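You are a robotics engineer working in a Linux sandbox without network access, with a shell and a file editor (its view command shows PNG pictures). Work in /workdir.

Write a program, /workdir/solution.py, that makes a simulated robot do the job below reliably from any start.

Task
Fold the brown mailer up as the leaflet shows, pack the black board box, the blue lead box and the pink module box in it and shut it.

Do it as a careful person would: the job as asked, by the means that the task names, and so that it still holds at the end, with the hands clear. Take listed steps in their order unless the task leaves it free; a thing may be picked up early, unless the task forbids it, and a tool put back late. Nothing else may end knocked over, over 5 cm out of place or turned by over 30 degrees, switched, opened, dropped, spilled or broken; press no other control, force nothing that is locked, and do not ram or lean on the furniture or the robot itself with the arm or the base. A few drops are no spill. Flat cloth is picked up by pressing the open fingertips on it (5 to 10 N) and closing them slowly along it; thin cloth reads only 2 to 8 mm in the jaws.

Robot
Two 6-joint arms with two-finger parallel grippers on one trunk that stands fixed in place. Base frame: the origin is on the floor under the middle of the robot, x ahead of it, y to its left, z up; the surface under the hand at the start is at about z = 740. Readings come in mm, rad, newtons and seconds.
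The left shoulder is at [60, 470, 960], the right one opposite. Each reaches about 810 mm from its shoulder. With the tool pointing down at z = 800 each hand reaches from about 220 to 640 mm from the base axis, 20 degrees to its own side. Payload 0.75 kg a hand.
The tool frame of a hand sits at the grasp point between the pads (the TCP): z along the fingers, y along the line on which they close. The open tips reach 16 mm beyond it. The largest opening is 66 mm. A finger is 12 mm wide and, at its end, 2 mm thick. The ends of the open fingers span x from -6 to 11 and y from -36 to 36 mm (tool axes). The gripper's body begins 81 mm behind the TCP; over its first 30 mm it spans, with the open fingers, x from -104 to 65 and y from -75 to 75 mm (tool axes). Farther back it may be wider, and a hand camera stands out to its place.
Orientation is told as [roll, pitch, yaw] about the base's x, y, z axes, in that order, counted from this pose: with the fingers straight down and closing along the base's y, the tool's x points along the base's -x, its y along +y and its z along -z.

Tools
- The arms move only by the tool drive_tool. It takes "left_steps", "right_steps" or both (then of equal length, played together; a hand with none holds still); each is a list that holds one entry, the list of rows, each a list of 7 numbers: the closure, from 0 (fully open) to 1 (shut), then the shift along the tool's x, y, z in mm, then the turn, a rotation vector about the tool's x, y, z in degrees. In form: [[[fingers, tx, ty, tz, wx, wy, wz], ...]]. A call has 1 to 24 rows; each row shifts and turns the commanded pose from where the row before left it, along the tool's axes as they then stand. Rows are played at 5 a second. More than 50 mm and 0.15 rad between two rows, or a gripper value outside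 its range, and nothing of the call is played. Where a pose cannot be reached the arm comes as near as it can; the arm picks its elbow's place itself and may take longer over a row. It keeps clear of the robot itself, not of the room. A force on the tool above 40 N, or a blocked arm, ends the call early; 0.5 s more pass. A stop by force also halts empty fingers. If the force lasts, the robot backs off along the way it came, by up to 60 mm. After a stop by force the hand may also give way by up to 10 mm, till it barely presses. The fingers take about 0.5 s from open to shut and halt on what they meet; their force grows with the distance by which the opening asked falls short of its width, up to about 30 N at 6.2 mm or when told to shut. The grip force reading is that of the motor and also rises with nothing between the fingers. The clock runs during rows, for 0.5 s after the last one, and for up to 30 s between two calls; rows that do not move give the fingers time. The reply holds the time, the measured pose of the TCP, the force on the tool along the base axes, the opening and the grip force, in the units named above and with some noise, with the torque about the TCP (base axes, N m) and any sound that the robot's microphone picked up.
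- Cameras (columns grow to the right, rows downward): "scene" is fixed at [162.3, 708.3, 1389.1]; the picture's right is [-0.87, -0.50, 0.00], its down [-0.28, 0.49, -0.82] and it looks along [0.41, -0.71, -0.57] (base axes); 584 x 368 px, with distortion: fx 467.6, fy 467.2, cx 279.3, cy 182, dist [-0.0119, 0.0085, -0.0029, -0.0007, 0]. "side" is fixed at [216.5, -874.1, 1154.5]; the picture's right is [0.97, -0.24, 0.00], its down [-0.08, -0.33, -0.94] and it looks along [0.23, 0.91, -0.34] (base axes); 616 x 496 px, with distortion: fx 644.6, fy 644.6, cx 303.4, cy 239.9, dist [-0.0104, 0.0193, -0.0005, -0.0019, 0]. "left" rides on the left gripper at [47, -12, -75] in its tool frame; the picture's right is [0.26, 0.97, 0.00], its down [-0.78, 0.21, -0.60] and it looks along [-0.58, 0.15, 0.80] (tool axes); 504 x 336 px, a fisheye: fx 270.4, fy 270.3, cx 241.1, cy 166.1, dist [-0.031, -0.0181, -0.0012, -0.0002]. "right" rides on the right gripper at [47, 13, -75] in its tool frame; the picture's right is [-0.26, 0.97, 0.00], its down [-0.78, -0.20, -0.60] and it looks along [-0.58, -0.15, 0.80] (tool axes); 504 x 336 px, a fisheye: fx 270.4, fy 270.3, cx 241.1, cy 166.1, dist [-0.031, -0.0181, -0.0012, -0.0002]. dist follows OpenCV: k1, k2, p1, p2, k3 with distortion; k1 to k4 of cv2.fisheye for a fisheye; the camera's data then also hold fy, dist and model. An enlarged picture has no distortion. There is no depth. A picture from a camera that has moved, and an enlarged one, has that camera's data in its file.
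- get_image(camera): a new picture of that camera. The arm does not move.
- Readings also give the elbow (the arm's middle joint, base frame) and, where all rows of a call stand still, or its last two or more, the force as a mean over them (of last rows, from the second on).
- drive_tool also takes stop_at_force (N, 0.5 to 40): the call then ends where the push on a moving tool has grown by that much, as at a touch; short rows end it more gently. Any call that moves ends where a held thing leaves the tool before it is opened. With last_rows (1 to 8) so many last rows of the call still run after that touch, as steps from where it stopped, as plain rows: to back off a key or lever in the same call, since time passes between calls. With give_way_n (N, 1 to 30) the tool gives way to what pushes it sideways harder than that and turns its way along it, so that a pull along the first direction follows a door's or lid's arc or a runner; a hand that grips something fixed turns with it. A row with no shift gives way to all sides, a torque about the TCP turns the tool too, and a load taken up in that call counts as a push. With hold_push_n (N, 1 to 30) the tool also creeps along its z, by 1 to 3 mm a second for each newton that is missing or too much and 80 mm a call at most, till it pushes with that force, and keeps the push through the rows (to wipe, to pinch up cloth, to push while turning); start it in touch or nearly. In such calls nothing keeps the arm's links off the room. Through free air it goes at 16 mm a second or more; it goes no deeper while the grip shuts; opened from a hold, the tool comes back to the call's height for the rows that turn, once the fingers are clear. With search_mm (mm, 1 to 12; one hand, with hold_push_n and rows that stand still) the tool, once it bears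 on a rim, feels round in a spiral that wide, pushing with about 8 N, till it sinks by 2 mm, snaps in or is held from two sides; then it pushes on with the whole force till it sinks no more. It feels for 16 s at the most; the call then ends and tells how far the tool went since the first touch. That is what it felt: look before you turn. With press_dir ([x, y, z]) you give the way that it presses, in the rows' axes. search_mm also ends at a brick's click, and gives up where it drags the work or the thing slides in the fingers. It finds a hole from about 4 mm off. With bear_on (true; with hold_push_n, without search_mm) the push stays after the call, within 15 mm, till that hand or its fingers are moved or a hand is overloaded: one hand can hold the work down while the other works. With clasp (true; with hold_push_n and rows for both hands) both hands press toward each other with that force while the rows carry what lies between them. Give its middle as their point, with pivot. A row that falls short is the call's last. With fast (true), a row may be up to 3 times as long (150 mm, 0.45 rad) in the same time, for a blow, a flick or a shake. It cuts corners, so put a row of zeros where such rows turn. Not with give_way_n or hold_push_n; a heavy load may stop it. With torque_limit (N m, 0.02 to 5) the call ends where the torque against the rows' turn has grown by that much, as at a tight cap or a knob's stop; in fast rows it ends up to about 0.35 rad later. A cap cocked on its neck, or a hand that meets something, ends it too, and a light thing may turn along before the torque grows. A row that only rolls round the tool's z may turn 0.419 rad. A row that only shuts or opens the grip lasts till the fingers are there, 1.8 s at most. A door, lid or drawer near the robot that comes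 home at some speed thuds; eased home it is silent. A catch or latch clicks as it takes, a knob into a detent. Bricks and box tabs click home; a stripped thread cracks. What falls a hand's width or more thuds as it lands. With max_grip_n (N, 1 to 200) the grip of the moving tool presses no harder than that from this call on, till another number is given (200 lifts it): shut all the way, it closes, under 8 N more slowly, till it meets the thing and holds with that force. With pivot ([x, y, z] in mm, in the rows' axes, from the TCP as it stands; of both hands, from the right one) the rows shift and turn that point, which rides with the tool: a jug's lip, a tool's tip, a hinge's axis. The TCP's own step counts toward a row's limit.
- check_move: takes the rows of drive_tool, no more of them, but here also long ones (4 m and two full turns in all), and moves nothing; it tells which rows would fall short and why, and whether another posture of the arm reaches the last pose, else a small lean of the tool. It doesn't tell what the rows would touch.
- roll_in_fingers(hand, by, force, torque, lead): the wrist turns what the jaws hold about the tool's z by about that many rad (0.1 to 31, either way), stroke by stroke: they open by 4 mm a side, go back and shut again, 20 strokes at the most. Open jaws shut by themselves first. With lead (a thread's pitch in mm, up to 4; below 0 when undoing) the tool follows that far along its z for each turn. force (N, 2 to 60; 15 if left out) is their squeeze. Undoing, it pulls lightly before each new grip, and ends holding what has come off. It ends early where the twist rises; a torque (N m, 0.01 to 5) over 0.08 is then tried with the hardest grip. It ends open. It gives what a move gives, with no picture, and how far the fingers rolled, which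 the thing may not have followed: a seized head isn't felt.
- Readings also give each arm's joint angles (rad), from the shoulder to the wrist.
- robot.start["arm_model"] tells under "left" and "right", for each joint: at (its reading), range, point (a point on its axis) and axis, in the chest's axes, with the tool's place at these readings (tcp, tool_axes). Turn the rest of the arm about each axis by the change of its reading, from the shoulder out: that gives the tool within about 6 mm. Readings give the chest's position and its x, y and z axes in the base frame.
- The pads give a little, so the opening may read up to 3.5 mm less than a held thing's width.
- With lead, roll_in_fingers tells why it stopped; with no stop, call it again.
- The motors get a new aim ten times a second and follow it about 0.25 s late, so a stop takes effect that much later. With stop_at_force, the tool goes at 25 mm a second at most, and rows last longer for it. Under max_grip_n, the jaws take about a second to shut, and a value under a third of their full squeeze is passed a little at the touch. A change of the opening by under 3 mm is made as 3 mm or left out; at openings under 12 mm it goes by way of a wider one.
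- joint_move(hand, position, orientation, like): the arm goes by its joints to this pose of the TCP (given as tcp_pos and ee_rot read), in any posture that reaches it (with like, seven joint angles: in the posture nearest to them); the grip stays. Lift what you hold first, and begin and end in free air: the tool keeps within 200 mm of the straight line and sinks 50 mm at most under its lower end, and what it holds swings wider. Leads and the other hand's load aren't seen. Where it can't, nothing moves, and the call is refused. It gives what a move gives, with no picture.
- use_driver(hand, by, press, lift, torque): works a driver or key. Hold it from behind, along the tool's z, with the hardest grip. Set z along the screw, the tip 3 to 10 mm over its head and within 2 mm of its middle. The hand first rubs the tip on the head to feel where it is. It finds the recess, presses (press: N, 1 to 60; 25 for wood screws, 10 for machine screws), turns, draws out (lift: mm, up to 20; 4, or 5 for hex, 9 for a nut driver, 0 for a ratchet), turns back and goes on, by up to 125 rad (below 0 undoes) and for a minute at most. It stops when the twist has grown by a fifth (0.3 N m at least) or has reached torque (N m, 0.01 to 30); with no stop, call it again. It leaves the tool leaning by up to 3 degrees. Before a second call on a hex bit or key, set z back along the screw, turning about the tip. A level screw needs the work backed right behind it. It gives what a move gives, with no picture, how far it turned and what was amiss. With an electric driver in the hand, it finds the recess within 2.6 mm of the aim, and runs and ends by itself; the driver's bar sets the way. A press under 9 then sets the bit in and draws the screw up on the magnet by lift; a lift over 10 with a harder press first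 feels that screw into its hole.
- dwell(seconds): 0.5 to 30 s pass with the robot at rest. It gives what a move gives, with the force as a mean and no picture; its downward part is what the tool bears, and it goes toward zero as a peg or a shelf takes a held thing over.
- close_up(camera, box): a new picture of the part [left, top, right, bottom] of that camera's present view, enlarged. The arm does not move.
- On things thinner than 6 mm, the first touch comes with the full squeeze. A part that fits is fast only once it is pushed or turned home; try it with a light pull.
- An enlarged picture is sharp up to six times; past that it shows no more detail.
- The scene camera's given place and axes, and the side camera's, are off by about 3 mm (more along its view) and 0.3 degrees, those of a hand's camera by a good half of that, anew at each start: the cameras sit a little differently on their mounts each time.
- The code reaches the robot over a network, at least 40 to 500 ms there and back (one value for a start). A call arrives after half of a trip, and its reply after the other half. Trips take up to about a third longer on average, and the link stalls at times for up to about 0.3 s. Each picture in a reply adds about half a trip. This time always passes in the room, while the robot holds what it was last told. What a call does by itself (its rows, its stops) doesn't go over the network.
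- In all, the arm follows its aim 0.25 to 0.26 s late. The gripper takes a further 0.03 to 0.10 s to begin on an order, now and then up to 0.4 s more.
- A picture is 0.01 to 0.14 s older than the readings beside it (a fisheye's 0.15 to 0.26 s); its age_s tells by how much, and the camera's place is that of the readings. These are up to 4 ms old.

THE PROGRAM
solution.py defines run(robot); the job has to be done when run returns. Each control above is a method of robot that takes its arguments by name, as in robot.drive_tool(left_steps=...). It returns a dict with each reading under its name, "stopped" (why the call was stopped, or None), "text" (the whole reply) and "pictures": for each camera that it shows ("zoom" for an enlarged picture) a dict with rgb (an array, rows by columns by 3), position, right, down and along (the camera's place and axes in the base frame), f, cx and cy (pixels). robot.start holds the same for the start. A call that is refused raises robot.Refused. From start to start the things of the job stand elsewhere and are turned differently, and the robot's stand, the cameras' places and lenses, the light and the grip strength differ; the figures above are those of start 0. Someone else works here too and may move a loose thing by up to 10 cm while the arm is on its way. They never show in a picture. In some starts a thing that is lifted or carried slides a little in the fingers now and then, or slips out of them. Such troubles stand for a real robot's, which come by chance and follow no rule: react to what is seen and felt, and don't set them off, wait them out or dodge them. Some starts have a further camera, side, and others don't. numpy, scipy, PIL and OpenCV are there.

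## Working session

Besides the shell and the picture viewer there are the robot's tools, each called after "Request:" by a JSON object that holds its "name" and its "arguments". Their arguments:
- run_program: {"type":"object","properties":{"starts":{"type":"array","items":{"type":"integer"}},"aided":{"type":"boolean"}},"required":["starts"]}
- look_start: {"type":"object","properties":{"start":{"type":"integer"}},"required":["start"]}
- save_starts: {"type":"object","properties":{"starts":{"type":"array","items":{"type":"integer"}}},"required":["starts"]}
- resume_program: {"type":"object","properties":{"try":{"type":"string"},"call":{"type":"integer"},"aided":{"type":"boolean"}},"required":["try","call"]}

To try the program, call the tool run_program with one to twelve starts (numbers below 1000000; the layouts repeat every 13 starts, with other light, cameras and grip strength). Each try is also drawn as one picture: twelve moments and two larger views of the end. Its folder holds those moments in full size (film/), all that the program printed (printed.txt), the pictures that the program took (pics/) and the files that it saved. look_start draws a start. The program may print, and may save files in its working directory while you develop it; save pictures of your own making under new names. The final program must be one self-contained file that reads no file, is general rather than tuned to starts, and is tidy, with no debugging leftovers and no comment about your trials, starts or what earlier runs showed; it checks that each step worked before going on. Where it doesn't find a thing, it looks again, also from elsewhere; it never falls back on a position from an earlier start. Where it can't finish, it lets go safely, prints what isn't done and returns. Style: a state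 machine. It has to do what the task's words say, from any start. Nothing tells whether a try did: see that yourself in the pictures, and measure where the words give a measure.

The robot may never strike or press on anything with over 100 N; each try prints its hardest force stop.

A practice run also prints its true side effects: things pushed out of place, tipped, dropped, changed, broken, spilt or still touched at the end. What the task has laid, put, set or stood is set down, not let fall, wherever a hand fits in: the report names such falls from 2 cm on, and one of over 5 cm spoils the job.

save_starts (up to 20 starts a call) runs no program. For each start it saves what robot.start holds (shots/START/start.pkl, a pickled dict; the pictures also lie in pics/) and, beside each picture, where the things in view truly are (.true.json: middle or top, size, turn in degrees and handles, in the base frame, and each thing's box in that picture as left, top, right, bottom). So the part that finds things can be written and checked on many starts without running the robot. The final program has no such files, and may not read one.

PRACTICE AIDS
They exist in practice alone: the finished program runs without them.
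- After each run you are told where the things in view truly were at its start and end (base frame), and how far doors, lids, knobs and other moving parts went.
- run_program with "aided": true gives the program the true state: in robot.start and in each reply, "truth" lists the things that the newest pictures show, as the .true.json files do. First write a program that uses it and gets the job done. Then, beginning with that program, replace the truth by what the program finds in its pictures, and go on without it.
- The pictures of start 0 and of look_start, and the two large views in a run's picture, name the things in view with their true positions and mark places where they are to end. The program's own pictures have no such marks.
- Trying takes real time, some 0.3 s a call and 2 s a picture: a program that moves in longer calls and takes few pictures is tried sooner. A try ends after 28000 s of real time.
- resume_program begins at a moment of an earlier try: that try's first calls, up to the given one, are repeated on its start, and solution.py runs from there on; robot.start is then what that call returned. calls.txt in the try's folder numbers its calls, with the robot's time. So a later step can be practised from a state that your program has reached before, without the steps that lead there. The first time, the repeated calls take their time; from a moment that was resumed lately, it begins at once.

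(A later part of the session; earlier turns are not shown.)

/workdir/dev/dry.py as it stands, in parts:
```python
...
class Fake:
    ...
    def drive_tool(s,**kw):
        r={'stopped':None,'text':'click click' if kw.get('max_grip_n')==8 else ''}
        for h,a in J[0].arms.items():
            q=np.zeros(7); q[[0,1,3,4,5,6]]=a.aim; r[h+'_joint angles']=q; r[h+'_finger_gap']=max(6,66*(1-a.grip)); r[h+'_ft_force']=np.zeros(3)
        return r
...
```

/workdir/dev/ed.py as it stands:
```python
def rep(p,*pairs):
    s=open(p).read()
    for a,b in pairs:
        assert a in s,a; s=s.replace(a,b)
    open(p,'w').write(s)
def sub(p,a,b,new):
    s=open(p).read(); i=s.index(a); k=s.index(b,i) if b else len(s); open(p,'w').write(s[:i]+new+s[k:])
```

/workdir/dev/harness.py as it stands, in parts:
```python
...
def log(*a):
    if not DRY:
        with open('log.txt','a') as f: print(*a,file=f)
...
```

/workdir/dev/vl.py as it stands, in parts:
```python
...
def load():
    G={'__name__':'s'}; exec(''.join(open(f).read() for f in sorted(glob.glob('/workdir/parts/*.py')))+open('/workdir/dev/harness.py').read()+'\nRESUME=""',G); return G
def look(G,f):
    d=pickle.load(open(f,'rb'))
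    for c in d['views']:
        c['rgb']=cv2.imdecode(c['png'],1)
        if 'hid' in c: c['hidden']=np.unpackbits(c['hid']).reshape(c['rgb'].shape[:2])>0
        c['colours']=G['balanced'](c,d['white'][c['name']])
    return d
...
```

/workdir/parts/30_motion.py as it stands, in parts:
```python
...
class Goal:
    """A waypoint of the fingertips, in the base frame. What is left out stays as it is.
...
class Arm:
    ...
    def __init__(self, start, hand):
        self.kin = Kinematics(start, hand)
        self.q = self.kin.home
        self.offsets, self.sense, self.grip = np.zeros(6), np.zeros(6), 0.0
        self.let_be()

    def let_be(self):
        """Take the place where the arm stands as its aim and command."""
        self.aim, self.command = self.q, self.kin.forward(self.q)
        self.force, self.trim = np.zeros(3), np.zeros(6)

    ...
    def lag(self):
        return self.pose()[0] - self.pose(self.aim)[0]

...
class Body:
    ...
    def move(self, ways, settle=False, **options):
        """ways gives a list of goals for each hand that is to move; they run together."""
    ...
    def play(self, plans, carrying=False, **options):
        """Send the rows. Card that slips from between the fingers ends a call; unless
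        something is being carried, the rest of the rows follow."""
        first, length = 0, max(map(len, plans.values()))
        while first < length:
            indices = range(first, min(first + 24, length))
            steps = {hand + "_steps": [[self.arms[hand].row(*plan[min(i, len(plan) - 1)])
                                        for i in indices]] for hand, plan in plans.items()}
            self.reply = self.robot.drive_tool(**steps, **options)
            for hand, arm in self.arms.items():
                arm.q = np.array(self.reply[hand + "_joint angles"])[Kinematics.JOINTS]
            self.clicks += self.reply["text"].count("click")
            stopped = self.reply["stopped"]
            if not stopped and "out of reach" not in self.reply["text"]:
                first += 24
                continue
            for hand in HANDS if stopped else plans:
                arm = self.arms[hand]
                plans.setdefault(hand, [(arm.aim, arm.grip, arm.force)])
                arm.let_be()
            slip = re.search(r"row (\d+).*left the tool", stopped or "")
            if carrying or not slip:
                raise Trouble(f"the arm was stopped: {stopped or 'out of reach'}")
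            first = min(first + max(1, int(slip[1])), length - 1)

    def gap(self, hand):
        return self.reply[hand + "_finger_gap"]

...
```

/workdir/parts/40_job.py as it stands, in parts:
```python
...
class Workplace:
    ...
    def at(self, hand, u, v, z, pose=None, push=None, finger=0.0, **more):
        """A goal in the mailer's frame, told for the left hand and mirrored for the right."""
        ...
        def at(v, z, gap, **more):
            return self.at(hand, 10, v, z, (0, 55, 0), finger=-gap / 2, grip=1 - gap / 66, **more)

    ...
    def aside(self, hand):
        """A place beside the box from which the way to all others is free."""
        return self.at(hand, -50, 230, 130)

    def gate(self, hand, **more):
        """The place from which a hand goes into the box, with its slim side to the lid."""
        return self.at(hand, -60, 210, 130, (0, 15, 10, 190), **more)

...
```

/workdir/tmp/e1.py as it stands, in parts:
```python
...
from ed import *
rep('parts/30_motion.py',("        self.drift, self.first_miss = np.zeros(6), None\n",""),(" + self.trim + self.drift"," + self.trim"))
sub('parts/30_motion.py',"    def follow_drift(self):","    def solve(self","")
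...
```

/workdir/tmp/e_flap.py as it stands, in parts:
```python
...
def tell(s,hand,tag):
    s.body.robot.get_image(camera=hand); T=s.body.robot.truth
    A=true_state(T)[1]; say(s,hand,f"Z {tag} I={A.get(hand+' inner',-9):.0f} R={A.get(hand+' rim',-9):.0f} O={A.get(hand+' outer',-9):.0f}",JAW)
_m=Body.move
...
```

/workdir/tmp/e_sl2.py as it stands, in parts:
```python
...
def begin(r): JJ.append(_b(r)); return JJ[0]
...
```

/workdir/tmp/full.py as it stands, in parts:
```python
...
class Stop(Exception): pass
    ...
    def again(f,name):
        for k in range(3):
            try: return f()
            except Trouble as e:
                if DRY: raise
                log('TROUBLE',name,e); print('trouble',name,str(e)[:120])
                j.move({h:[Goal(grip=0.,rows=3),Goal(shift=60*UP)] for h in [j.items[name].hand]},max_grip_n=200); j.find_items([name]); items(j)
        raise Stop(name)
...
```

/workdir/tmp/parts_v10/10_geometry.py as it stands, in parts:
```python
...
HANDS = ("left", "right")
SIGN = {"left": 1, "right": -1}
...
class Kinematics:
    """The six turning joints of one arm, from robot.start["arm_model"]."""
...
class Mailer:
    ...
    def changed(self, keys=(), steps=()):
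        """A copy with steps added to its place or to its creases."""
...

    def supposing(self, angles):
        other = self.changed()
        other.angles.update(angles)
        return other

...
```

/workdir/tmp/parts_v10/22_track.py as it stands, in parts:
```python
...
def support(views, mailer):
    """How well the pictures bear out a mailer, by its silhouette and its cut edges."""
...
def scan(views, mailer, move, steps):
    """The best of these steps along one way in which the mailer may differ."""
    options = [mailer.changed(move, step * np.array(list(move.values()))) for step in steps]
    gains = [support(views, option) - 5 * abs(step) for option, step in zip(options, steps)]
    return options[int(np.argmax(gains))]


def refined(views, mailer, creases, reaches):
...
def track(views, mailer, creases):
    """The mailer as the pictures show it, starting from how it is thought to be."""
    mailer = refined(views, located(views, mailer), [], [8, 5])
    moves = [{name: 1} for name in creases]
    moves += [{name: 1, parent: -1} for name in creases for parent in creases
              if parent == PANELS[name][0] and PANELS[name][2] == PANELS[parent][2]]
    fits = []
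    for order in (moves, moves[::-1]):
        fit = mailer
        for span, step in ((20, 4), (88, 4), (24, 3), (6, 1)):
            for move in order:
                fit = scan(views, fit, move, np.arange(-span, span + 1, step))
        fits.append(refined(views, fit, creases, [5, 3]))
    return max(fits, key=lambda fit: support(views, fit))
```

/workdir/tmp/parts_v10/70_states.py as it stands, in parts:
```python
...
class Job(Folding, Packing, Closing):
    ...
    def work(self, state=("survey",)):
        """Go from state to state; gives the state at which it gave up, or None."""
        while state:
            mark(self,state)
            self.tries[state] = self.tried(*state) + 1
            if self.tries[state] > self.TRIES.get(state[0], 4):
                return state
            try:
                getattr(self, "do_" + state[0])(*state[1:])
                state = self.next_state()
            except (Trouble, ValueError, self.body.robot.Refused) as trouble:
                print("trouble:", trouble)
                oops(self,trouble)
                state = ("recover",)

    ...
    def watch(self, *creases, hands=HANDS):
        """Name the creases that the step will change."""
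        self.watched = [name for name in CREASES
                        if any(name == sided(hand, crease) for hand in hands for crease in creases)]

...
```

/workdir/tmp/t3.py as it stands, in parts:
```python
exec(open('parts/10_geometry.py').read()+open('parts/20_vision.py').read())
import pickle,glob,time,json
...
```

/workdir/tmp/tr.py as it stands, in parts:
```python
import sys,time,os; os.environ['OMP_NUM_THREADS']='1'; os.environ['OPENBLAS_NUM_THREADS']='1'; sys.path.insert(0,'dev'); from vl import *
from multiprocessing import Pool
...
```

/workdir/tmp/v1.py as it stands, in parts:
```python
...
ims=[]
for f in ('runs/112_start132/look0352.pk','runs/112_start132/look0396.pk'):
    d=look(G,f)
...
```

View /workdir/tmp/m.png

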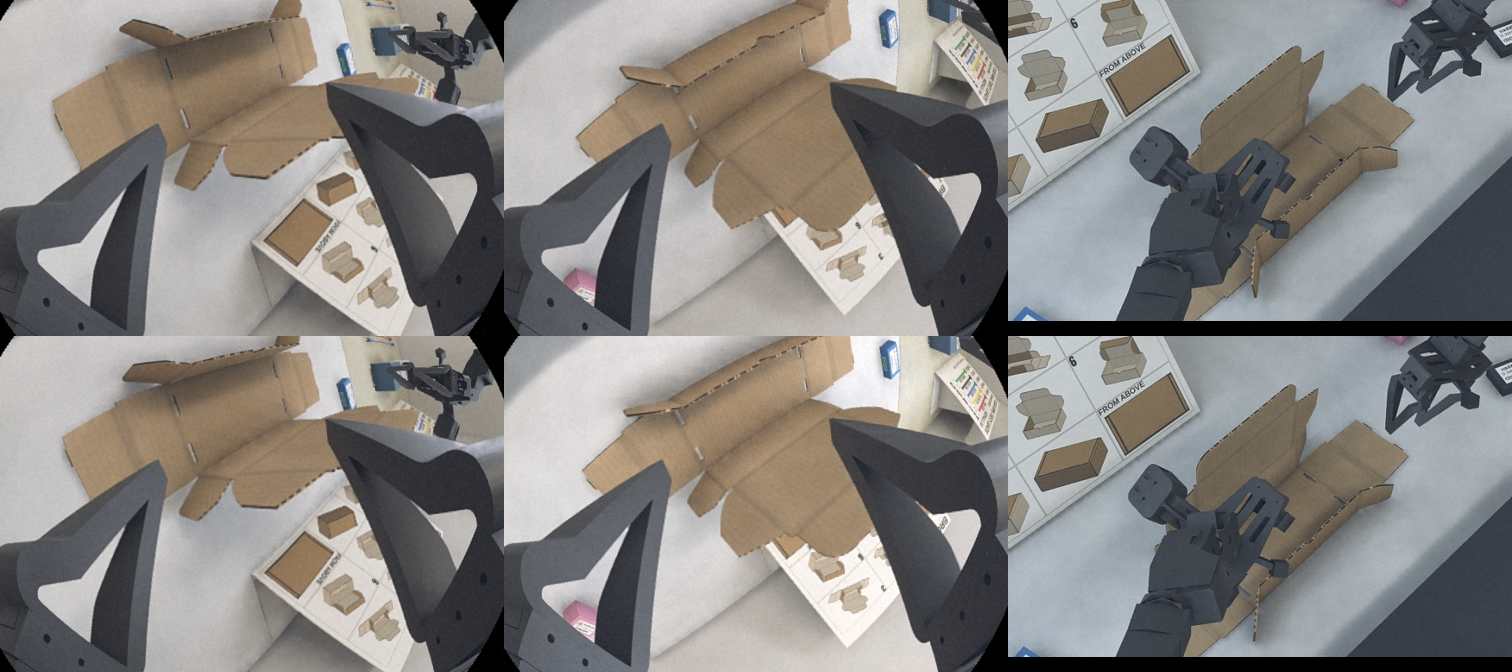

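```bash
cd /workdir; ls dev; nproc; cp parts/22_track.py tmp/22_old.py; cat > tmp/e2.py <<'EOF'
import sys; sys.path.insert(0,'dev')
from ed import *
rep('parts/22_track.py',
("""    options = [mailer.changed(move, step * np.array(list(move.values()))) for step in steps]
    gains = [support(views, option) - 5 * abs(step) for option, step in zip(options, steps)]
    return options[int(np.argmax(gains))]
""","""    options = [mailer.changed(move, step * np.array(list(move.values()))) for step in steps]
    gains = [support(views, option) - 5 * abs(step) if step == 0 or option.is_likely(move) else -np.inf
             for option, step in zip(options, steps)]
    return options[int(np.argmax(gains))]
"""),("((20, 4), (88, 4), (24, 3), (6, 1))","((20, 4), (132, 4), (24, 3), (6, 1))"))
rep('parts/10_geometry.py',("""    def supposing(self, angles):""","""    def is_likely(self, keys):
        \"\"\"Whether those of these that are creases stand where card may stay by itself.\"\"\"
        return all(-65 < self.angles.get(key, 0) < 135 for key in keys)

    def supposing(self, angles):"""))
EOF
python3 tmp/e2.py
cat > tmp/tt.py <<'EOF'
import os; os.environ['OMP_NUM_THREADS']='1'; os.environ['OPENBLAS_NUM_THREADS']='1'
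import sys; sys.path.insert(0,'dev')
from vl import *
import random,time,multiprocessing as mp
cv2.setNumThreads(1)
G=load(); O=dict(G); exec(open('tmp/22_old.py').read(),O)
def job(f):
    d=pickle.load(open(f,'rb'))
    if d['tag']!='LOOK' or not d.get('creases') or not d['truth']: return
    d=look(G,f); t,A=G['true_state'](d['truth'])
    m=G['Mailer'](0,0,0); vars(m).update(d['mailer'])
    out=[]
    for H in (O,G):
        t0=time.time(); r=H['track'](d['views'],m.changed(),d['creases']); out.append((r.angles,time.time()-t0))
    return f,d['creases'],A,out
fs=sorted(glob.glob('runs/09[0-9]_*/look*.pk')+glob.glob('runs/1[01][0-9]_*/look*.pk'))
def ok(f):
    d=pickle.load(open(f,'rb')); return d['tag']=='LOOK' and d.get('creases') and d['truth']
fs=[f for f in fs if ok(f)]; print(len(fs))
random.seed(1); random.shuffle(fs); fs=['runs/112_start132/look0396.pk']+fs[:int(sys.argv[1])]
T=np.zeros(2); n=0
with mp.Pool(os.cpu_count()) as p:
    for r in p.imap(job,fs):
        f,cs,A,out=r; T+=[o[1] for o in out]; n+=1
        diff=[c for c in cs if abs(out[0][0][c]-out[1][0][c])>4]
        if diff: print(f[5:],*[f"{G['short'](c)} {out[0][0][c]:.0f}->{out[1][0][c]:.0f} ({A.get(c,999):.0f})" for c in diff],flush=True)
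print(n,T/n)
EOF
timeout 560 python3 tmp/tt.py 100
```

```text
base0.py
blank.py
build.py
clr.py
dry.py
ed.py
harness.py
kin.py
last.sh
lastlook.py
lg.sh
lib1.py
matplotlib_free.py
mk.py
mont.py
opt.py
sw.sh
sweep.py
three.py
vl.py
2
135
112_start132/look0396.pk RFE 181->-23 (-23) RBE 171->-29 (-29)
```

```bash
cd /workdir; for d in runs/093_* runs/104_*; do echo "$d: $(grep -h trouble $d/printed.txt | sed 's/trouble: //' | cut -c1-50 | sort | uniq -c | tr -s ' ' | tr '\n' ';')"; done; grep -h "out of reach" runs/105_start130/log.txt | head -3 | cut -c1-400; cat dev/dry.py | head -70; cat tmp/rim_exp.py
```

```text
runs/093_start113:  2 the tuck flap is not in the fingers;
runs/093_start114: 
runs/093_start115: 
runs/093_start116: 
runs/093_start117: 
runs/093_start118: 
runs/093_start119: 
runs/093_start120: 
runs/093_start121: 
runs/093_start122: 
runs/093_start123: 
runs/093_start125:  2 the side flap has stayed flat;
runs/104_start124: 
runs/104_start126: 
runs/104_start127: 
runs/104_start128: 
runs/104_start129: 
runs/104_start130:  2 the arm was stopped: out of reach; 11 the fingertip has missed the top of the wall;
runs/104_start131: 
runs/104_start132: 
runs/104_start133: 
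runs/104_start134:  3 the fingertip has missed the top of the wall; 6 the mailer has been moved;
runs/104_start135: 
runs/104_start136: 
# dry run of solution.py (a resume experiment): reach and clearance
import sys,numpy as np,pickle,traceback
sys.path.insert(0,'/workdir/dev'); import clr
G={'__name__':'sol'}; exec(open('/workdir/solution.py').read(),G)
class Fake:
    Refused=KeyError; start=pickle.load(open('/workdir/shots/5/start.pkl','rb'))
    def dwell(s,**kw): return {}
    def drive_tool(s,**kw):
        r={'stopped':None,'text':'click click' if kw.get('max_grip_n')==8 else ''}
        for h,a in J[0].arms.items():
            q=np.zeros(7); q[[0,1,3,4,5,6]]=a.aim; r[h+'_joint angles']=q; r[h+'_finger_gap']=max(6,66*(1-a.grip)); r[h+'_ft_force']=np.zeros(3)
        return r
J=[]; ob=G['begin']
def begin(r):
    J.append(ob(r))
    if J[0].mailer is None: J[0].mailer=G['Mailer'](*[float(a) for a in (sys.argv[sys.argv.index('-m')+1] if '-m' in sys.argv else '322,14,6').split(',')])
    return J[0]
import json,glob
LAY=int(sys.argv[sys.argv.index('-l')+1]) if '-l' in sys.argv else 5
def fi(s):
    names=s.lost()
    if not names: return
    s.items['none']=None
    for f in glob.glob(f'/workdir/shots/{LAY}/pics/*.true.json'):
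        d=json.load(open(f))
        for t in (d if isinstance(d,list) else d['things']):
            if t['name'].split()[0] in names: n=t['name'].split()[0]; s.items[n]=G['Item'](n,*t['centre'][:2],t['yaw'])
    s.eyes.look=lambda *a,**k:[]
    try: ofi(s)
    except G['Trouble'] as e:
        if 'reach' in str(e): raise
    s.items.pop('none'); s.bare=np.ones(G['TABLE_MAP'].shape[:2],bool)
ofi=G['Job'].find_items; G['Job'].find_items=fi; G['find_item']=lambda v,n:J[0].items.get(n); G['find_in_tray']=lambda v,m,n:G['Item'](n,*m.to_base([4,G['PACKING'][n],0])[:2],m.heading,floor=743) if n in G['PACKING'] else None; G['Job'].check_grip=lambda s:0; G['has_moved']=lambda *a:False; G['track']=lambda v,m,c:m; G['Job'].survey=lambda s:0; G['Eyes'].look=lambda *a,**k:[]; G['titem']=lambda *a:0
G['begin']=begin; G['DRY']=True
oon=G['Job'].on
def on(s,hand,panel,point,angles,*a,**k):
    g=oon(s,hand,panel,point,angles,*a,**k); g.angles={G['sided'](hand,n):v for n,v in angles.items()}; return g
G['Job'].on=on
om=G['Body'].move; sh=G['short']
def move(s,ways,**kw):
    plans={}; states={}
    for h,goals in ways.items():
        a=s.arms[h]; keep=(a.aim,a.grip,a.force); plans[h]=[]; states[h]=[]
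        try:
            for g in goals:
                p=a.plan([g]); plans[h]+=p; states[h]+=[getattr(g,'angles',None)]*len(p); a.aim,a.grip,a.force=p[-1]
        finally: a.aim,a.grip,a.force=keep
    n=max(map(len,plans.values())); low=gap=q5=plate=lim=1e9; jump=0; spare=1e9; hit={}; ang={}
    for i in range(n):
        C={}
        for h in ways:
            st=states[h][min(i,len(states[h])-1)]; ang={**ang,**st} if st else {k:v for k,v in ang.items() if len(ways)>1}
        m=J[0].mailer.supposing(ang)
        for h,a in s.arms.items():
            q,g=(plans[h][min(i,len(plans[h])-1)][:2] if h in plans else (a.aim,a.grip)); p,R=a.pose(q)
            B=p+clr.BODY@R.T; F=clr.fingers(g); Fw=p+F@R.T; C[h]=np.vstack([B[::7],Fw[::5]])
            if h in plans or ang:
                for k,(d,_,near) in clr.panel_dist(G,m,B).items():
                    if d<6: hit.setdefault(h[0]+'BODY-'+(sh(k) if ' ' in k else k),[]).append((i,d))
                for k,(d,_,near) in clr.panel_dist(G,m,Fw).items():
                    if len(near) and (h in plans or -F[near,2].min()>8): hit.setdefault(h[0]+'-'+(sh(k) if ' ' in k else k),[]).append((i,-F[near,2].min()))
            if h in plans:
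                low=min(low,B[:,2].min()-740); q5=min(q5,abs(np.degrees(q[4]))); pr=plans[h][min(i,len(plans[h]))-1][0] if i else a.aim; jump=max(jump,np.degrees(np.abs(q-pr).max()))
                qc=q+a.lead(q,plans[h][min(i,len(plans[h])-1)][2]); spare=min(spare,a.spare_reach(*a.pose(qc)))
                plate=min(plate,np.maximum(B[:,0]-180,B[:,2]-833).min()); lim=min(lim,np.degrees(np.minimum(q-a.kin.limits[:,0],a.kin.limits[:,1]-q).min()))
        gap=min(gap,np.linalg.norm(C['left'][:,None]-C['right'],axis=2).min())
    msg=[f'{k} {v:.0f}' for k,v,t in(('low',low,low<15),('hands',gap,gap<35),('q5',q5,q5<15),('jump',jump,jump>14),('plate',plate,plate<15),('lim',lim,lim<8),('spare',spare,spare<22)) if t]
    msg+=[f"{k}[{v[0][0]}-{v[-1][0]}/{n} {(min if 'BODY' in k else max)(x[1] for x in v):.0f}]" for k,v in hit.items() if 'BODY' in k or max(x[1] for x in v)>(5 if '-a' not in sys.argv else -1) and '-b' not in sys.argv]
    if msg or '-v' in sys.argv:
        fr=[f for f in traceback.extract_stack() if f.filename=='<string>' and f.name not in('move','play')]
def run(robot):
    j=begin(robot); j.watch(); tap=j.body.robot; hand='left'
    def test(name,dv,dz):
        def at(v,z,gap,**more): return j.at(hand,10,v+dv,z+dz,(0,55,0),finger=-gap/2,grip=1-gap/66,**more)
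        g,v,z=(16,95.5,66.5) if name=='W' else (9.2,97.5,63)
        L=lambda:j.arms[hand].lag()@j.mailer.axes
        j.move({hand:[at(140,100,g)]}); j.move({hand:[at(112,z,g),at(v,z,g,pace=4)]},settle=True); l0=L()
        j.move({hand:[at(97.5,59,9.2,pace=3),Goal(rows=2),Goal(force=-3*UP,rows=2)]}); l1=L()
        if -8<l1[2]<6: j.move({hand:[Goal(force=-14*UP,rows=2),Goal(rows=4)]})
        l2=L(); tap.get_image(camera='scene'); m=tap.truth.get('brown mailer')
        log('R',name,dv,dz,l0[1:],l1[1:],l2[1:],round(j.body.load(hand)),j.body.gap(hand),m and m['tilt'],end_of(m))
        j.withdraw(hand); j.inspect()
        if j.mailer.y<-40: j.slide(405,-12,0); j.inspect()
    def end_of(m): return m and round(m['centre'][1]-j.mailer.y)
    for t in TESTS: test(*t)
```

```bash
cd /workdir; grep -h "reach" runs/*/log.txt | grep "!" | cut -c1-260 | tail -8; grep -l "out of reach" runs/*/log.txt | tr '\n' ' '; cat runs/104_start130/printed.txt | head; ls runs/105_start130/mark* | xargs -n1 basename | tr '\n' ' '
```

```text
   ! 1068 ["left hand out of reach, approached as far as the arm can: row 1 (row 1: the arm would meet the robot's body; short by 20.0 mm and 0.0 rad)"]
   ! 1094 ["left hand out of reach, approached as far as the arm can: row 3 (row 3: the arm would meet the robot's body; short by 26.0 mm and 0.0 rad)"]
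   ! 997 ["right hand out of reach, approached as far as the arm can: row 6 (row 6: the arm would meet the robot's body; short by 9.0 mm and 0.017 rad)"]
   ! 1014 ["right hand out of reach, approached as far as the arm can: row 5 (row 5: the arm would meet the robot's body; short by 16.0 mm and 0.052 rad)"]
   ! 1031 ["right hand out of reach, approached as far as the arm can: row 5 (row 5: the arm would meet the robot's body; short by 11.0 mm and 0.035 rad)"]
   ! 1048 ["right hand out of reach, approached as far as the arm can: row 5 (row 5: the arm would meet the robot's body; short by 12.0 mm and 0.035 rad)"]
   ! 1065 ["right hand out of reach, approached as far as the arm can: row 5 (row 5: the arm would meet the robot's body; short by 11.0 mm and 0.035 rad)"]
runs/052_start12/log.txt runs/064_start12/log.txt runs/064_start13/log.txt runs/066_start15/log.txt runs/067_start12/log.txt runs/074_start40/log.txt runs/078_start34/log.txt runs/098_start125/log.txt runs/100_start125/log.txt runs/109_start125/log.txt trouble: the arm was stopped: out of reach
trouble: the arm was stopped: out of reach
trouble: the fingertip has missed the top of the wall
trouble: the fingertip has missed the top of the wall
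trouble: the fingertip has missed the top of the wall
trouble: the fingertip has missed the top of the wall
trouble: the fingertip has missed the top of the wall
trouble: the fingertip has missed the top of the wall
trouble: the fingertip has missed the top of the wall
trouble: the fingertip has missed the top of the wall
mark_back_wall1.pk mark_centre_3301.pk mark_centre_3302.pk mark_centre_3981.pk mark_centre_3982.pk mark_clear_black1.pk mark_clear_blue1.pk mark_clear_pink1.pk mark_ears_left1.pk mark_ears_right1.pk mark_front_wall1.pk mark_handle1.pk mark_lid1.pk mark_pack_black1.pk mark_pack_blue1.pk mark_pack_pink1.pk mark_search1.pk mark_side_wall_left1.pk mark_side_wall_right1.pk mark_survey1.pk mark_wing_left1.pk mark_wing_right1.pk 
```

```bash
cd /workdir; cat > tmp/e3.py <<'EOF'
import sys; sys.path.insert(0,'dev')
from ed import *
rep('parts/30_motion.py',
("""        self.offsets, self.sense, self.grip = np.zeros(6), np.zeros(6), 0.0
""","""        self.offsets, self.sense, self.grip = np.zeros(6), np.zeros(6), 0.0
        self.unsure = False     # whether the robot has changed the commanded pose untold
"""),
("""                arm.let_be()
            slip =""","""                arm.let_be()
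                arm.unsure |= not stopped
            slip ="""),
("""            self.reply = self.robot.drive_tool(**steps, **options)
            for hand, arm in self.arms.items():
                arm.q = np.array(self.reply[hand + "_joint angles"])[Kinematics.JOINTS]
""","""            self.read(self.robot.drive_tool(**steps, **options))
"""),
("""    def gap(self, hand):""","""    def read(self, reply):
        self.reply = reply
        for hand, arm in self.arms.items():
            arm.q = np.array(reply[hand + "_joint angles"])[Kinematics.JOINTS]

    def command_anew(self, hand):
        \"\"\"Command a free hand to where it is, so that its commanded pose is known again.\"\"\"
        arm = self.arms[hand]
        arm.let_be()
        self.read(self.robot.joint_move(hand=hand, position=list(self.reply[hand + "_tcp_pos"]),
                                        orientation=list(self.reply[hand + "_ee_rot"]),
                                        like=list(self.reply[hand + "_joint angles"])))
        arm.unsure = False

    def gap(self, hand):"""))
EOF
python3 tmp/e3.py
cat > tmp/sync_exp.py <<'EOF'
def run(robot):
    j=begin(robot); j.watch(); tap=j.body.robot
    for a in j.arms.values(): a.unsure=False
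    def ref(tag,hand):
        j.move({hand:[j.aside(hand),j.gate(hand)]}); l0=j.arms[hand].lag()
        j.move({hand:[j.at(hand,10,160,130,(0,55,0)),j.at(hand,10,140,100),Goal(rows=2)]}); log('S',hand,tag,l0,j.arms[hand].lag())
        j.move({hand:[j.aside(hand)]})
    for hand in HANDS:
        ref('first',hand); ref('second',hand)
        for k in range(2):
            j.move({hand:[j.gate(hand)]})
            try: j.move({hand:[Goal(np.array([300-20*k,SIGN[hand]*210,850])),Goal(np.array([190-20*k,SIGN[hand]*190,850]),pace=10)]})
            except Trouble as e: log('T',e)
            ref('after',hand)
            j.body.command_anew(hand); log('JM',j.body.reply['text'][:100].replace('\n',' '),j.arms[hand].lag())
            ref('synced',hand)
EOF
python3 dev/mk.py 105_start130 lid1 < tmp/sync_exp.py
```

```text
105_start130 call 862
```

Request:
{"name": "resume_program", "arguments": {"try": "105_start130", "call": 862, "aided": true}}

```text
start 130: the program ran to its end; ended at 1980 s after 72 calls; force stops 0; side effects: none; picture: runs/113_start130/film.png
truly, at the start (base frame, mm): brown mailer middle [376.0, -58.0, 741.0], turned -78.0 degrees; black board box middle [497.0, -342.0, 749.0], turned -174.0 degrees; brown mailer inside top [380.0, -57.0, 743.0], turned -78.0 degrees; blue lead box middle [441.0, 276.0, 750.0], turned 47.0 degrees; pink module box middle [647.0, -234.0, 757.0], turned -85.0 degrees; brown mailer right inner wall middle [417.0, -250.0, 741.0], turned to 0.0 degrees (shut 90.0, open 0.0); brown mailer right wall top middle [410.0, -219.0, 741.0], turned to 0.0 degrees (shut 90.0, open 0.0); brown mailer right outer wall middle [404.0, -188.0, 741.0], turned to -0.0 degrees (shut 90.0, open 0.0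); brown mailer right back ear middle [484.0, -163.0, 741.0], turned to 0.0 degrees (shut 90.0, open 0.0); brown mailer right front ear middle [320.0, -198.0, 741.0], turned to -0.0 degrees (shut 90.0, open 0.0); brown mailer right lid wing middle [566.0, -133.0, 741.0], turned to 0.0 degrees (shut 90.0, open 0.0); brown mailer left front ear middle [268.0, 47.0, 741.0], turned to -0.0 degrees (shut 90.0, open 0.0); brown mailer left outer wall middle [349.0, 72.0, 741.0], turned to -0.0 degrees (shut 90.0, open 0.0); brown mailer left wall top middle [342.0, 103.0, 741.0], turned to 0.0 degrees (shut 90.0, open 0.0); brown mailer left inner wall middle [335.0, 134.0, 741.0], turned to 0.0 degrees (shut 90.0, open 0.0); brown mailer front wall middle [293.0, -76.0, 741.0], turned to 0.0 degrees (shut 90.0, open 0.0)
truly, at the end (base frame, mm): brown mailer middle [411.0, -22.0, 741.0], turned -88.0 degrees; black board box middle [417.0, -73.0, 752.0], turned -175.0 degrees; brown mailer inside top [415.0, -22.0, 743.0], turned -88.0 degrees; blue lead box middle [413.0, 33.0, 753.0], turned 178.0 degrees; pink module box middle [415.0, -19.0, 760.0], turned -178.0 degrees; brown mailer right wall top middle [414.0, -122.0, 799.0], turned to 93.1 degrees (shut 90.0, open 0.0); brown mailer left wall top middle [408.0, 78.0, 799.0], turned to 92.8 degrees (shut 90.0, open 0.0); brown mailer right lid wing middle [452.0, -113.0, 856.0], turned to 90.2 degrees (shut 90.0, open 0.0); brown mailer right outer wall middle [414.0, -125.0, 771.0], turned to 89.5 degrees (shut 90.0, open 0.0); brown mailer left lid wing middle [447.0, 70.0, 856.0], turned to 94.5 degrees (shut 90.0, open 0.0); brown mailer left outer wall middle [408.0, 82.0, 771.0], turned to 89.5 degrees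 (shut 90.0, open 0.0); brown mailer right inner wall middle [414.0, -118.0, 771.0], turned to 86.2 degrees (shut 90.0, open 0.0); brown mailer left inner wall middle [408.0, 74.0, 771.0], turned to 86.5 degrees (shut 90.0, open 0.0); brown mailer left back ear middle [440.0, 79.0, 770.0], turned to 89.5 degrees (shut 90.0, open 0.0); brown mailer front wall middle [354.0, -23.0, 770.0], turned to 89.6 degrees (shut 90.0, open 0.0); brown mailer lid middle [470.0, -20.0, 854.0], turned to -1.2 degrees (shut 90.0, open 0.0)
truly, parts that move: brown mailer right inner wall turns from 90 (shut) to 0 (open) degrees: 0 at the start, 0 to 86.2 on the way, 86.2 at the end; brown mailer right wall top turns from 90 (shut) to 0 (open) degrees: 0 at the start, 0 to 93.1 on the way, 93.1 at the end; brown mailer right outer wall turns from 90 (shut) to 0 (open) degrees: -0 at the start, -0 to 89.5 on the way, 89.5 at the end; brown mailer right back ear turns from 90 (shut) to 0 (open) degrees: 0 at the start, 0 to 0 on the way, 0 at the end; brown mailer right front ear turns from 90 (shut) to 0 (open) degrees: -0 at the start, -0 to -0 on the way, -0 at the end; brown mailer right lid wing turns from 90 (shut) to 0 (open) degrees: 0 at the start, 0 to 90.2 on the way, 90.2 at the end; brown mailer left front ear turns from 90 (shut) to 0 (open) degrees: -0 at the start, -0 to -0 on the way, -0 at the end; brown mailer left outer wall turns from 90 (shut) to 0 (open) degrees: -0 at the start, -0 to 89.5 on the way, 89.5 at the end
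```

```bash
cd /workdir; cut -c1-220 runs/113_start130/log.txt
```

```text
S left first [ 1.8 -0.8  1.6] [ 2.6 -3.6  2.5]
S left second [ 1.7 -1.5  2. ] [ 0.1 -3.5  2.9]
S left after [ 0.1 -1.   1.5] [-0.  -4.6  2.4]
JM time: 1801.1 left_tcp_pos: [343.3, 211.4, 871.1] left_ee_rot: [-0.925, -0.023, -0.066] left_ft_force [-2.1  0.6 -3.2]
S left synced [-2.7  4.5 -7.7] [ -4.    3.  -10.3]
S left after [-3.7  4.3 -6.6] [ -3.5   1.4 -10.6]
JM time: 1842.8 left_tcp_pos: [339.8, 215.6, 862.1] left_ee_rot: [-0.901, -0.016, -0.058] left_ft_force [-0.5  1.7 -2.7]
S left synced [-3.4  4.7 -8.8] [ -3.8   2.2 -10.9]
S right first [ 1.4 -1.3 -2.2] [ 0.9  0.9 -0.7]
S right second [-0.2 -2.3 -3.6] [ 0.6  1.  -1.2]
S right after [ 0.2 -1.  -2.3] [ 0.2  1.1 -1. ]
JM time: 1920.6 left_tcp_pos: [339.9, 218.1, 866.5] left_ee_rot: [-0.911, -0.019, -0.053] left_ft_force [-0.9 -1.1 -2.8]
S right synced [-3.8 -3.8 -7.6] [-4.9 -1.3 -9.4]
S right after [-4.8 -3.4 -8. ] [-5.2 -1.4 -9.6]
JM time: 1962.2 left_tcp_pos: [340.3, 218.3, 867.1] left_ee_rot: [-0.911, -0.021, -0.053] left_ft_force [-2.2 -0.5 -2.9]
S right synced [-4.4 -2.2 -7.4] [ -4.8  -2.6 -10.6]
```

```bash
cd /workdir; for d in runs/105_* runs/112_* runs/096_* runs/09[0-5]_*; do [ -f $d/log.txt ] && echo "$d $(grep -c 'measured one' $d/log.txt) $(grep 'measured one\|left the tool' $d/log.txt | cut -c1-130 | head -3)"; done; grep -h "left the tool" runs/*/log.txt | tail -3 | cut -c1-300; grep -l "left the tool" runs/*/log.txt | wc -l; ls runs/*/log.txt | wc -l; grep -h "drift" runs/112_start134/log.txt | cut -c1-120 | awk 'NR%2==1' | head -30
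```

```text
runs/105_start130 0 
runs/105_start134 0 
runs/112_start132 0 
runs/112_start134 0 
runs/096_start113 0 
runs/096_start125 0 
runs/090_start111 0 
runs/090_start112 0 
   ! 885 ['stopped in row 6 (left hand): the held thing left the tool; the commanded pose is now the measured one']
   ! 920 ['stopped in row 7 (left hand): the held thing left the tool; the commanded pose is now the measured one']
   ! 897 ['stopped in row 7 (right hand): the held thing left the tool; the commanded pose is now the measured one']
13
87
   drift [0.0, 0.0, 0.0, 0.0, 0.0, 0.0] [-1.7 -0.4  0.9] [0. 0. 0.]
   drift [0.04, 0.47, -0.27, 0.68, 0.16, -0.72] [-1.1  1.5  2. ] [-0.7 -1.1 -1.2]
   drift [-0.14, -0.1, 0.25, 0.28, -0.24, -0.43] [-2.3 -0.9  0.7] [-0.5 -0.6 -1.5]
   drift [0.21, 0.14, -0.05, -0.02, 0.27, 0.01] [-0.3  0.1  1.5] [-1.7 -0.8 -2.3]
   drift [0.04, 0.09, 0.02, -0.14, -0.38, 0.32] [-3.   0.   1.4] [-1.2 -1.5 -2.1]
   drift [-0.0, -0.1, 0.03, -0.02, 0.36, -0.08] [ 0.5  2.6 -1.5] [-1.8  1.2 -0.2]
   drift [0.12, 0.3, 0.19, -0.54, -0.87, 0.75] [-2.   1.2 -0.1] [-0.5  1.8 -1.7]
   drift [0.02, -0.28, 0.54, 0.02, -0.34, -0.27] [ 0.9  3.  -1.3] [-1.2  0.7 -2.4]
   drift [-0.07, 0.05, -0.16, 0.3, -0.08, -0.48] [-1.1  0.5 -3.5] [-0.5  1.3 -1.7]
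   drift [0.4, 0.41, -0.73, -0.48, 0.8, 0.84] [ 1.3 -1.4 -2.7] [-1.5  3.1 -1.5]
   drift [-0.3, -0.49, 0.52, 0.3, 0.02, -0.62] [ 0.4  4.2 -2.6] [-1.9  1.1 -1.4]
   drift [-0.17, 0.35, -0.62, -0.49, 0.4, 0.52] [-2.8  1.  -3. ] [-0.1  1.4 -0.9]
   drift [0.07, -0.01, 0.09, -0.09, -0.11, -0.04] [ 0.2  1.4 -2.1] [-0.3  1.4 -1.2]
   drift [-0.17, -0.14, 0.24, 0.3, -0.25, -0.21] [-0.7  2.2 -2.5] [ 0.   0.8 -1.2]
   drift [0.24, 0.3, -0.43, -0.17, 0.33, 0.38] [ 0.4 -0.7 -2.5] [-0.3  2.2 -1.2]
   drift [-0.3, -0.22, 0.26, 0.24, -0.24, -0.33] [-1.3  2.9 -2.9] [ 0.5  1.1 -0.9]
   drift [0.28, -0.04, 0.2, -0.34, -0.52, 0.58] [ 0.3  0.7 -2.1] [ 0.2  1.5 -1.3]
```

```bash
cd /workdir; cp tmp/parts_v10/30_motion.py /tmp/m10.py; python3 - <<'EOF'
import sys; sys.path.insert(0,'dev')
from ed import *
rep('parts/30_motion.py',
("        self.unsure = False     # whether the robot has changed the commanded pose untold\n",""),
("                arm.unsure |= not stopped\n",""),
("""            self.read(self.robot.drive_tool(**steps, **options))
""","""            self.reply = self.robot.drive_tool(**steps, **options)
            for hand, arm in self.arms.items():
                arm.q = np.array(self.reply[hand + "_joint angles"])[Kinematics.JOINTS]
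"""))
sub('parts/30_motion.py',"    def read(self, reply):","    def gap(self","")
EOF
diff /tmp/m10.py parts/30_motion.py
cat > tmp/sync_exp.py <<'EOF'
def run(robot):
    j=begin(robot); j.watch(); tap=j.body.robot
    def ref(tag):
        j.move({h:[j.aside(h),j.gate(h)] for h in HANDS}); l0={h:j.arms[h].lag() for h in HANDS}
        j.move({h:[j.at(h,10,180,130,(0,55,0)),j.at(h,10,150,100),Goal(rows=2)] for h in HANDS})
        log('S',tag,*[f'{h[0]} {l0[h]} {j.arms[h].lag()}' for h in HANDS])
        j.move({h:[j.aside(h)] for h in HANDS})
    ref('first')
    for hand in HANDS:
        j.move({hand:[j.gate(hand)]})
        try: j.move({hand:[Goal(np.array([290,SIGN[hand]*190,850])),Goal(np.array([130,SIGN[hand]*120,850]),pace=10)]})
        except Trouble as e: log('T',e)
        j.move({hand:[Goal(np.array([290,SIGN[hand]*190,850]))]})
        ref('reach '+hand)
    for hand,dz in (('left',40),('right',40),('left',-30),('right',-30)):
        try: j.move({hand:[Goal(shift=np.array([-20,SIGN[hand]*30,dz]),pace=5)]},stop_at_force=0.5)
        except Trouble as e: log('T',e)
        ref('stop '+hand)
EOF
python3 dev/mk.py 105_start130 lid1 < tmp/sync_exp.py
```

```text
105_start130 call 862
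```

Request:
{"name": "resume_program", "arguments": {"try": "105_start130", "call": 862}}

```text
start 130: the program ran to its end; ended at 1904 s after 47 calls; force stops 0; side effects: none; picture: runs/114_start130/film.png
truly, at the start (base frame, mm): brown mailer middle [376.0, -58.0, 741.0], turned -78.0 degrees; black board box middle [497.0, -342.0, 749.0], turned -174.0 degrees; brown mailer inside top [380.0, -57.0, 743.0], turned -78.0 degrees; blue lead box middle [441.0, 276.0, 750.0], turned 47.0 degrees; pink module box middle [647.0, -234.0, 757.0], turned -85.0 degrees; brown mailer right inner wall middle [417.0, -250.0, 741.0], turned to 0.0 degrees (shut 90.0, open 0.0); brown mailer right wall top middle [410.0, -219.0, 741.0], turned to 0.0 degrees (shut 90.0, open 0.0); brown mailer right outer wall middle [404.0, -188.0, 741.0], turned to -0.0 degrees (shut 90.0, open 0.0); brown mailer right back ear middle [484.0, -163.0, 741.0], turned to 0.0 degrees (shut 90.0, open 0.0); brown mailer right front ear middle [320.0, -198.0, 741.0], turned to -0.0 degrees (shut 90.0, open 0.0); brown mailer right lid wing middle [566.0, -133.0, 741.0], turned to 0.0 degrees (shut 90.0, open 0.0); brown mailer left front ear middle [268.0, 47.0, 741.0], turned to -0.0 degrees (shut 90.0, open 0.0); brown mailer left outer wall middle [349.0, 72.0, 741.0], turned to -0.0 degrees (shut 90.0, open 0.0); brown mailer left wall top middle [342.0, 103.0, 741.0], turned to 0.0 degrees (shut 90.0, open 0.0); brown mailer left inner wall middle [335.0, 134.0, 741.0], turned to 0.0 degrees (shut 90.0, open 0.0); brown mailer front wall middle [293.0, -76.0, 741.0], turned to 0.0 degrees (shut 90.0, open 0.0)
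truly, at the end (base frame, mm): brown mailer middle [411.0, -22.0, 741.0], turned -88.0 degrees; black board box middle [417.0, -73.0, 752.0], turned -175.0 degrees; brown mailer inside top [415.0, -22.0, 743.0], turned -88.0 degrees; blue lead box middle [413.0, 33.0, 753.0], turned 178.0 degrees; pink module box middle [415.0, -19.0, 760.0], turned -178.0 degrees; brown mailer right wall top middle [414.0, -122.0, 799.0], turned to 93.1 degrees (shut 90.0, open 0.0); brown mailer left wall top middle [408.0, 78.0, 799.0], turned to 92.8 degrees (shut 90.0, open 0.0); brown mailer right lid wing middle [452.0, -113.0, 856.0], turned to 90.2 degrees (shut 90.0, open 0.0); brown mailer left lid wing middle [447.0, 70.0, 856.0], turned to 94.5 degrees (shut 90.0, open 0.0); brown mailer right outer wall middle [414.0, -125.0, 771.0], turned to 89.5 degrees (shut 90.0, open 0.0); brown mailer left outer wall middle [408.0, 82.0, 771.0], turned to 89.5 degrees (shut 90.0, open 0.0); brown mailer right inner wall middle [414.0, -118.0, 771.0], turned to 86.2 degrees (shut 90.0, open 0.0); brown mailer left inner wall middle [408.0, 74.0, 771.0], turned to 86.5 degrees (shut 90.0, open 0.0); brown mailer left back ear middle [440.0, 79.0, 770.0], turned to 89.5 degrees (shut 90.0, open 0.0); brown mailer front wall middle [354.0, -23.0, 770.0], turned to 89.6 degrees (shut 90.0, open 0.0); brown mailer lid middle [470.0, -20.0, 854.0], turned to -1.2 degrees (shut 90.0, open 0.0)
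truly, parts that move: brown mailer right inner wall turns from 90 (shut) to 0 (open) degrees: 0 at the start, 0 to 86.2 on the way, 86.2 at the end; brown mailer right wall top turns from 90 (shut) to 0 (open) degrees: 0 at the start, 0 to 93.1 on the way, 93.1 at the end; brown mailer right outer wall turns from 90 (shut) to 0 (open) degrees: -0 at the start, -0 to 89.5 on the way, 89.5 at the end; brown mailer right back ear turns from 90 (shut) to 0 (open) degrees: 0 at the start, 0 to 0 on the way, 0 at the end; brown mailer right front ear turns from 90 (shut) to 0 (open) degrees: -0 at the start, -0 to -0 on the way, -0 at the end; brown mailer right lid wing turns from 90 (shut) to 0 (open) degrees: 0 at the start, 0 to 90.2 on the way, 90.2 at the end; brown mailer left front ear turns from 90 (shut) to 0 (open) degrees: -0 at the start, -0 to -0 on the way, -0 at the end; brown mailer left outer wall turns from 90 (shut) to 0 (open) degrees: -0 at the start, -0 to 89.5 on the way, 89.5 at the end
```

```bash
cd /workdir; cut -c1-200 runs/114_start130/log.txt
```

```text
S first l [ 1.8 -1.2  1.6] [ 1.1 -4.1  2.8] r [ 0.5 -1.4 -2.3] [ 0.7  0.6 -2.1]
S reach left l [ 2.  -2.1  2.2] [ 2.1 -3.7  0.9] r [ 0.6 -1.8 -2.5] [0.1 0.1 0.1]
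S reach right l [ 1.6 -1.2 -0.4] [ 0.6 -3.2  0.5] r [ 0.4 -1.1 -0.8] [-1.9 -0.8 -0.6]
S stop left l [ 2.9 -1.1 -0.8] [ 0.9 -3.4  0. ] r [-1.  -2.6 -1.3] [-1.6 -1.1  0.8]
S stop right l [ 2.5 -0.7 -2.2] [ 1.1 -4.3 -0.4] r [-1.3 -3.9 -0.6] [-1.8 -1.8  0.9]
   ! 898 ["stopped in row 2 (left hand): the force on the tool changed by as much as was asked; the commanded pose now lies on the row's line, as far along as th"]
T the arm was stopped: stopped in row 2 (left hand): the force on the tool changed by as much as was asked; the commanded pose now lies on the row's line, as far along as the tool got
S stop left l [ 2.5  3.2 -2.9] [ 2.7  2.4 -2.6] r [-1.1 -1.7 -1.8] [-0.6 -0.4 -1.2]
   ! 904 ["stopped in row 2 (right hand): the force on the tool changed by as much as was asked; the commanded pose now lies on the row's line, as far along as t"]
T the arm was stopped: stopped in row 2 (right hand): the force on the tool changed by as much as was asked; the commanded pose now lies on the row's line, as far along as the tool got
S stop right l [-0.4  2.9 -2.3] [-1.3  0.6 -2.1] r [-0.   0.6 -1.4] [-0.6  0.8 -0.9]
```

```bash
cd /workdir; for f in $(grep -l "left the tool" runs/*/log.txt); do echo "$f $(grep -c lower $f) $(grep -n 'left the tool' $f | cut -c1-60 | tr '\n' ' ') $(grep -n MARK $f | head -1 | cut -c1-30)"; done
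```

```text
runs/052_start0/log.txt 0 71:   ! 327 ['stopped in row 8 (left hand): the held thing l  4:MARK a 29 t=31
runs/053_start7/log.txt 4 61:   ! 360 ['stopped in row 8 (right hand): the held thing   7:MARK 0 32 t=30
runs/055_start7/log.txt 0 8:   ! 365 ['stopped in row 8 (right hand): the held thing l  
runs/059_start10/log.txt 6 16:   ! 48 ['stopped in row 9 (right hand): the held thing l 17:TROUBLE the arm was stopped: stopped in row 9 (right hand  1:MARK survey1 0 t=0
runs/059_start12/log.txt 4 77:   ! 416 ['stopped in row 10 (right hand): the held thing 86:   ! 431 ['stopped in row 9 (right hand): the held thing   1:MARK survey1 0 t=0
runs/059_start7/log.txt 10 134:   ! 621 ['stopped in row 16 (left hand): the held thing 137:   ! 625 ['stopped in row 13 (left hand): the held thing 140:   ! 629 ['stopped in row 14 (left hand): the held thing 143:   ! 633 ['stopped in row 16 (left hand): the held thing  1:MARK survey1 0 t=0
runs/064_start15/log.txt 10 94:   ! 441 ['stopped in row 8 (left hand): the held thing l  1:MARK survey1 0 t=0
runs/065_start12/log.txt 34 64:   ! 694 ['stopped in row 12 (right hand): the held thing 65:TROUBLE the arm was stopped: stopped in row 12 (right han  1:MARK pack_blue1 521 t=0
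runs/068_start15/log.txt 0 7:   ! 493 ['stopped in row 8 (left hand): the held thing le 40:   ! 567 ['stopped in row 8 (left hand): the held thing l 56:   ! 620 ['stopped in row 11 (left hand): the held thing   1:MARK side_wall_left2 469 t=0
runs/074_start26/log.txt 45 279:   ! 962 ['stopped in row 4 (right hand): the held thing 324:   ! 1108 ['stopped in row 3 (right hand): the held thin  1:MARK survey1 0 t=0
runs/080_start106/log.txt 39 305:   ! 1115 ['stopped in row 7 (right hand): the held thin  1:MARK survey1 0 t=0
runs/097_start113/log.txt 0 2:   ! 885 ['stopped in row 6 (left hand): the held thing le 9:   ! 920 ['stopped in row 7 (left hand): the held thing le  
runs/098_start125/log.txt 0 33:   ! 897 ['stopped in row 7 (right hand): the held thing   1:MARK wing_right1 788 t=0
```

```bash
cd /workdir; grep "lower\|left the tool" runs/065_start12/log.txt | sed 's/F \[.*//' | awk '{printf "%s | ", $0} NR%3==0{print ""}' | tr -s ' ' | cut -c1-200; echo; grep "lower\|left the tool" runs/064_start15/log.txt | sed 's/F \[.*//' | tr -s ' ' | cut -c1-70
```

```text
 lower l [ 68.8 352.7 11.3] lag [-1. -8. -1.8] | lower l [ 66. 358.7 4.3] lag [-3.5 -7.2 -2.5] | lower l [ 33.5 447.4 17.2] lag [ 4. -3.2 6.1] | 
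 lower l [ 53.2 359.2 13. ] lag [-2.4 -4.7 -1.3] | lower l [ 54.8 358.2 5.5] lag [-2. -9.2 -0.8] | lower l [-2.8 43.1 62. ] lag [-1.6 0.8 -1.8] | 
 lower l [-1.2 41.1 50.8] lag [-0.9 -0.1 -0.9] | lower l [-0.2 40.8 37.8] lag [ 0.9 -1.3 -0.2] | lower l [-3.1 40.8 22.8] lag [-0.2 -2.5 1.6] | 
 lower l [-3.9 41.3 12.4] lag [-2.1 -3.2 0. ] | lower l [-2.4 41.2 8.8] lag [-2.4 -4. -0.2] | lower l [-0.5 40.2 8. ] lag [-1. -5.9 3.9] | 
 lower r [ 9.2 -2.7 39.4] lag [ 1.7 -4.7 -5.5] | lower r [ 7.2 5.4 35. ] lag [ 1.9 -0.8 -2.5] | lower r [ 9.8 0. 10.5] lag [ 4.7 -2.3 -3. ] | 
 lower r [ 10.9 -398. 25.6] lag [-1.5 0.9 -0.6] | lower r [ 13.9 -397.7 18.9] lag [0.8 1.5 0.3] | ! 694 ['stopped in row 12 (right hand): the held thing left the tool; the commanded pose is now the me
TROUBLE the arm was stopped: stopped in row 12 (right hand): the held thing left the tool; the commanded pose is now the measured one ['do_pack', 'put', 'carry', 'move', 'play'] | lower r [10.8 -2.7 4
 lower r [ 8.3 0.2 12.1] lag [ 1.4 -1.4 -0.1] | lower r [ -18. -145.6 27.9] lag [ 1.1 -1.3 0.8] | lower r [ -20.5 -145.9 18.7] lag [ 0. -0.8 1.5] | 
 lower r [-2.9 -0.6 75.4] lag [ 0.3 -1.5 -0. ] | lower r [-0.7 2. 61.5] lag [ 1.6 -1. -1.5] | lower r [-4.4 2.4 48.9] lag [-0.9 -0. -2.6] | 
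 lower r [-2. 5.1 41.6] lag [-0.9 3.6 5. ] | TROUBLE something is in the way of the hand ['do_pack', 'put', 'lower'] | lower r [-3.2 -2.6 72.8] lag [-2. -0.9 -2.4] | 
 lower r [-1.5 -3.2 63.5] lag [-1.4 -1.6 -1.9] | lower r [-0.7 -2.2 50.5] lag [-0.1 -1.3 -1.5] | lower r [-2.4 -1.9 33.8] lag [-0.6 -0.7 -1.7] | 
 lower r [-2.7 -3. 27. ] lag [-1.3 -1.3 -1.7] | lower r [-2.5 -0.5 23.4] lag [-1.7 0.7 -0.3] | lower r [-0.5 -0.6 21.9] lag [-0.2 2.6 4.6] | 

 lower r [ 58.8 -289. 27.3] lag [ 0.8 -1. 1.1] 
 lower r [ 57.2 -285.9 15.8] lag [-0.4 0.4 -1.1] 
 lower r [ 36.5 -358.6 22.9] lag [-1.3 -2. -1.5] 
 lower r [ 38.2 -355.1 19.7] lag [ 0.9 0.1 -0.8] 
 lower r [ 37.1 -355.6 16.1] lag [2. 1.9 1.3] 
 lower l [300.7 295.2 12.6] lag [-1.4 0.8 -1. ] 
 lower l [301.1 292.5 6. ] lag [-2.2 -1.5 -0. ] 
 lower l [339.3 346.4 10.7] lag [-1.9 -2.7 -1.2] 
 lower l [339.3 348.5 6.6] lag [-3.4 -3.8 -0.7] 
 lower l [340.3 347.3 6.2] lag [-4. -6.1 4.6] 
 ! 441 ['stopped in row 8 (left hand): the held thing left the tool; t
```

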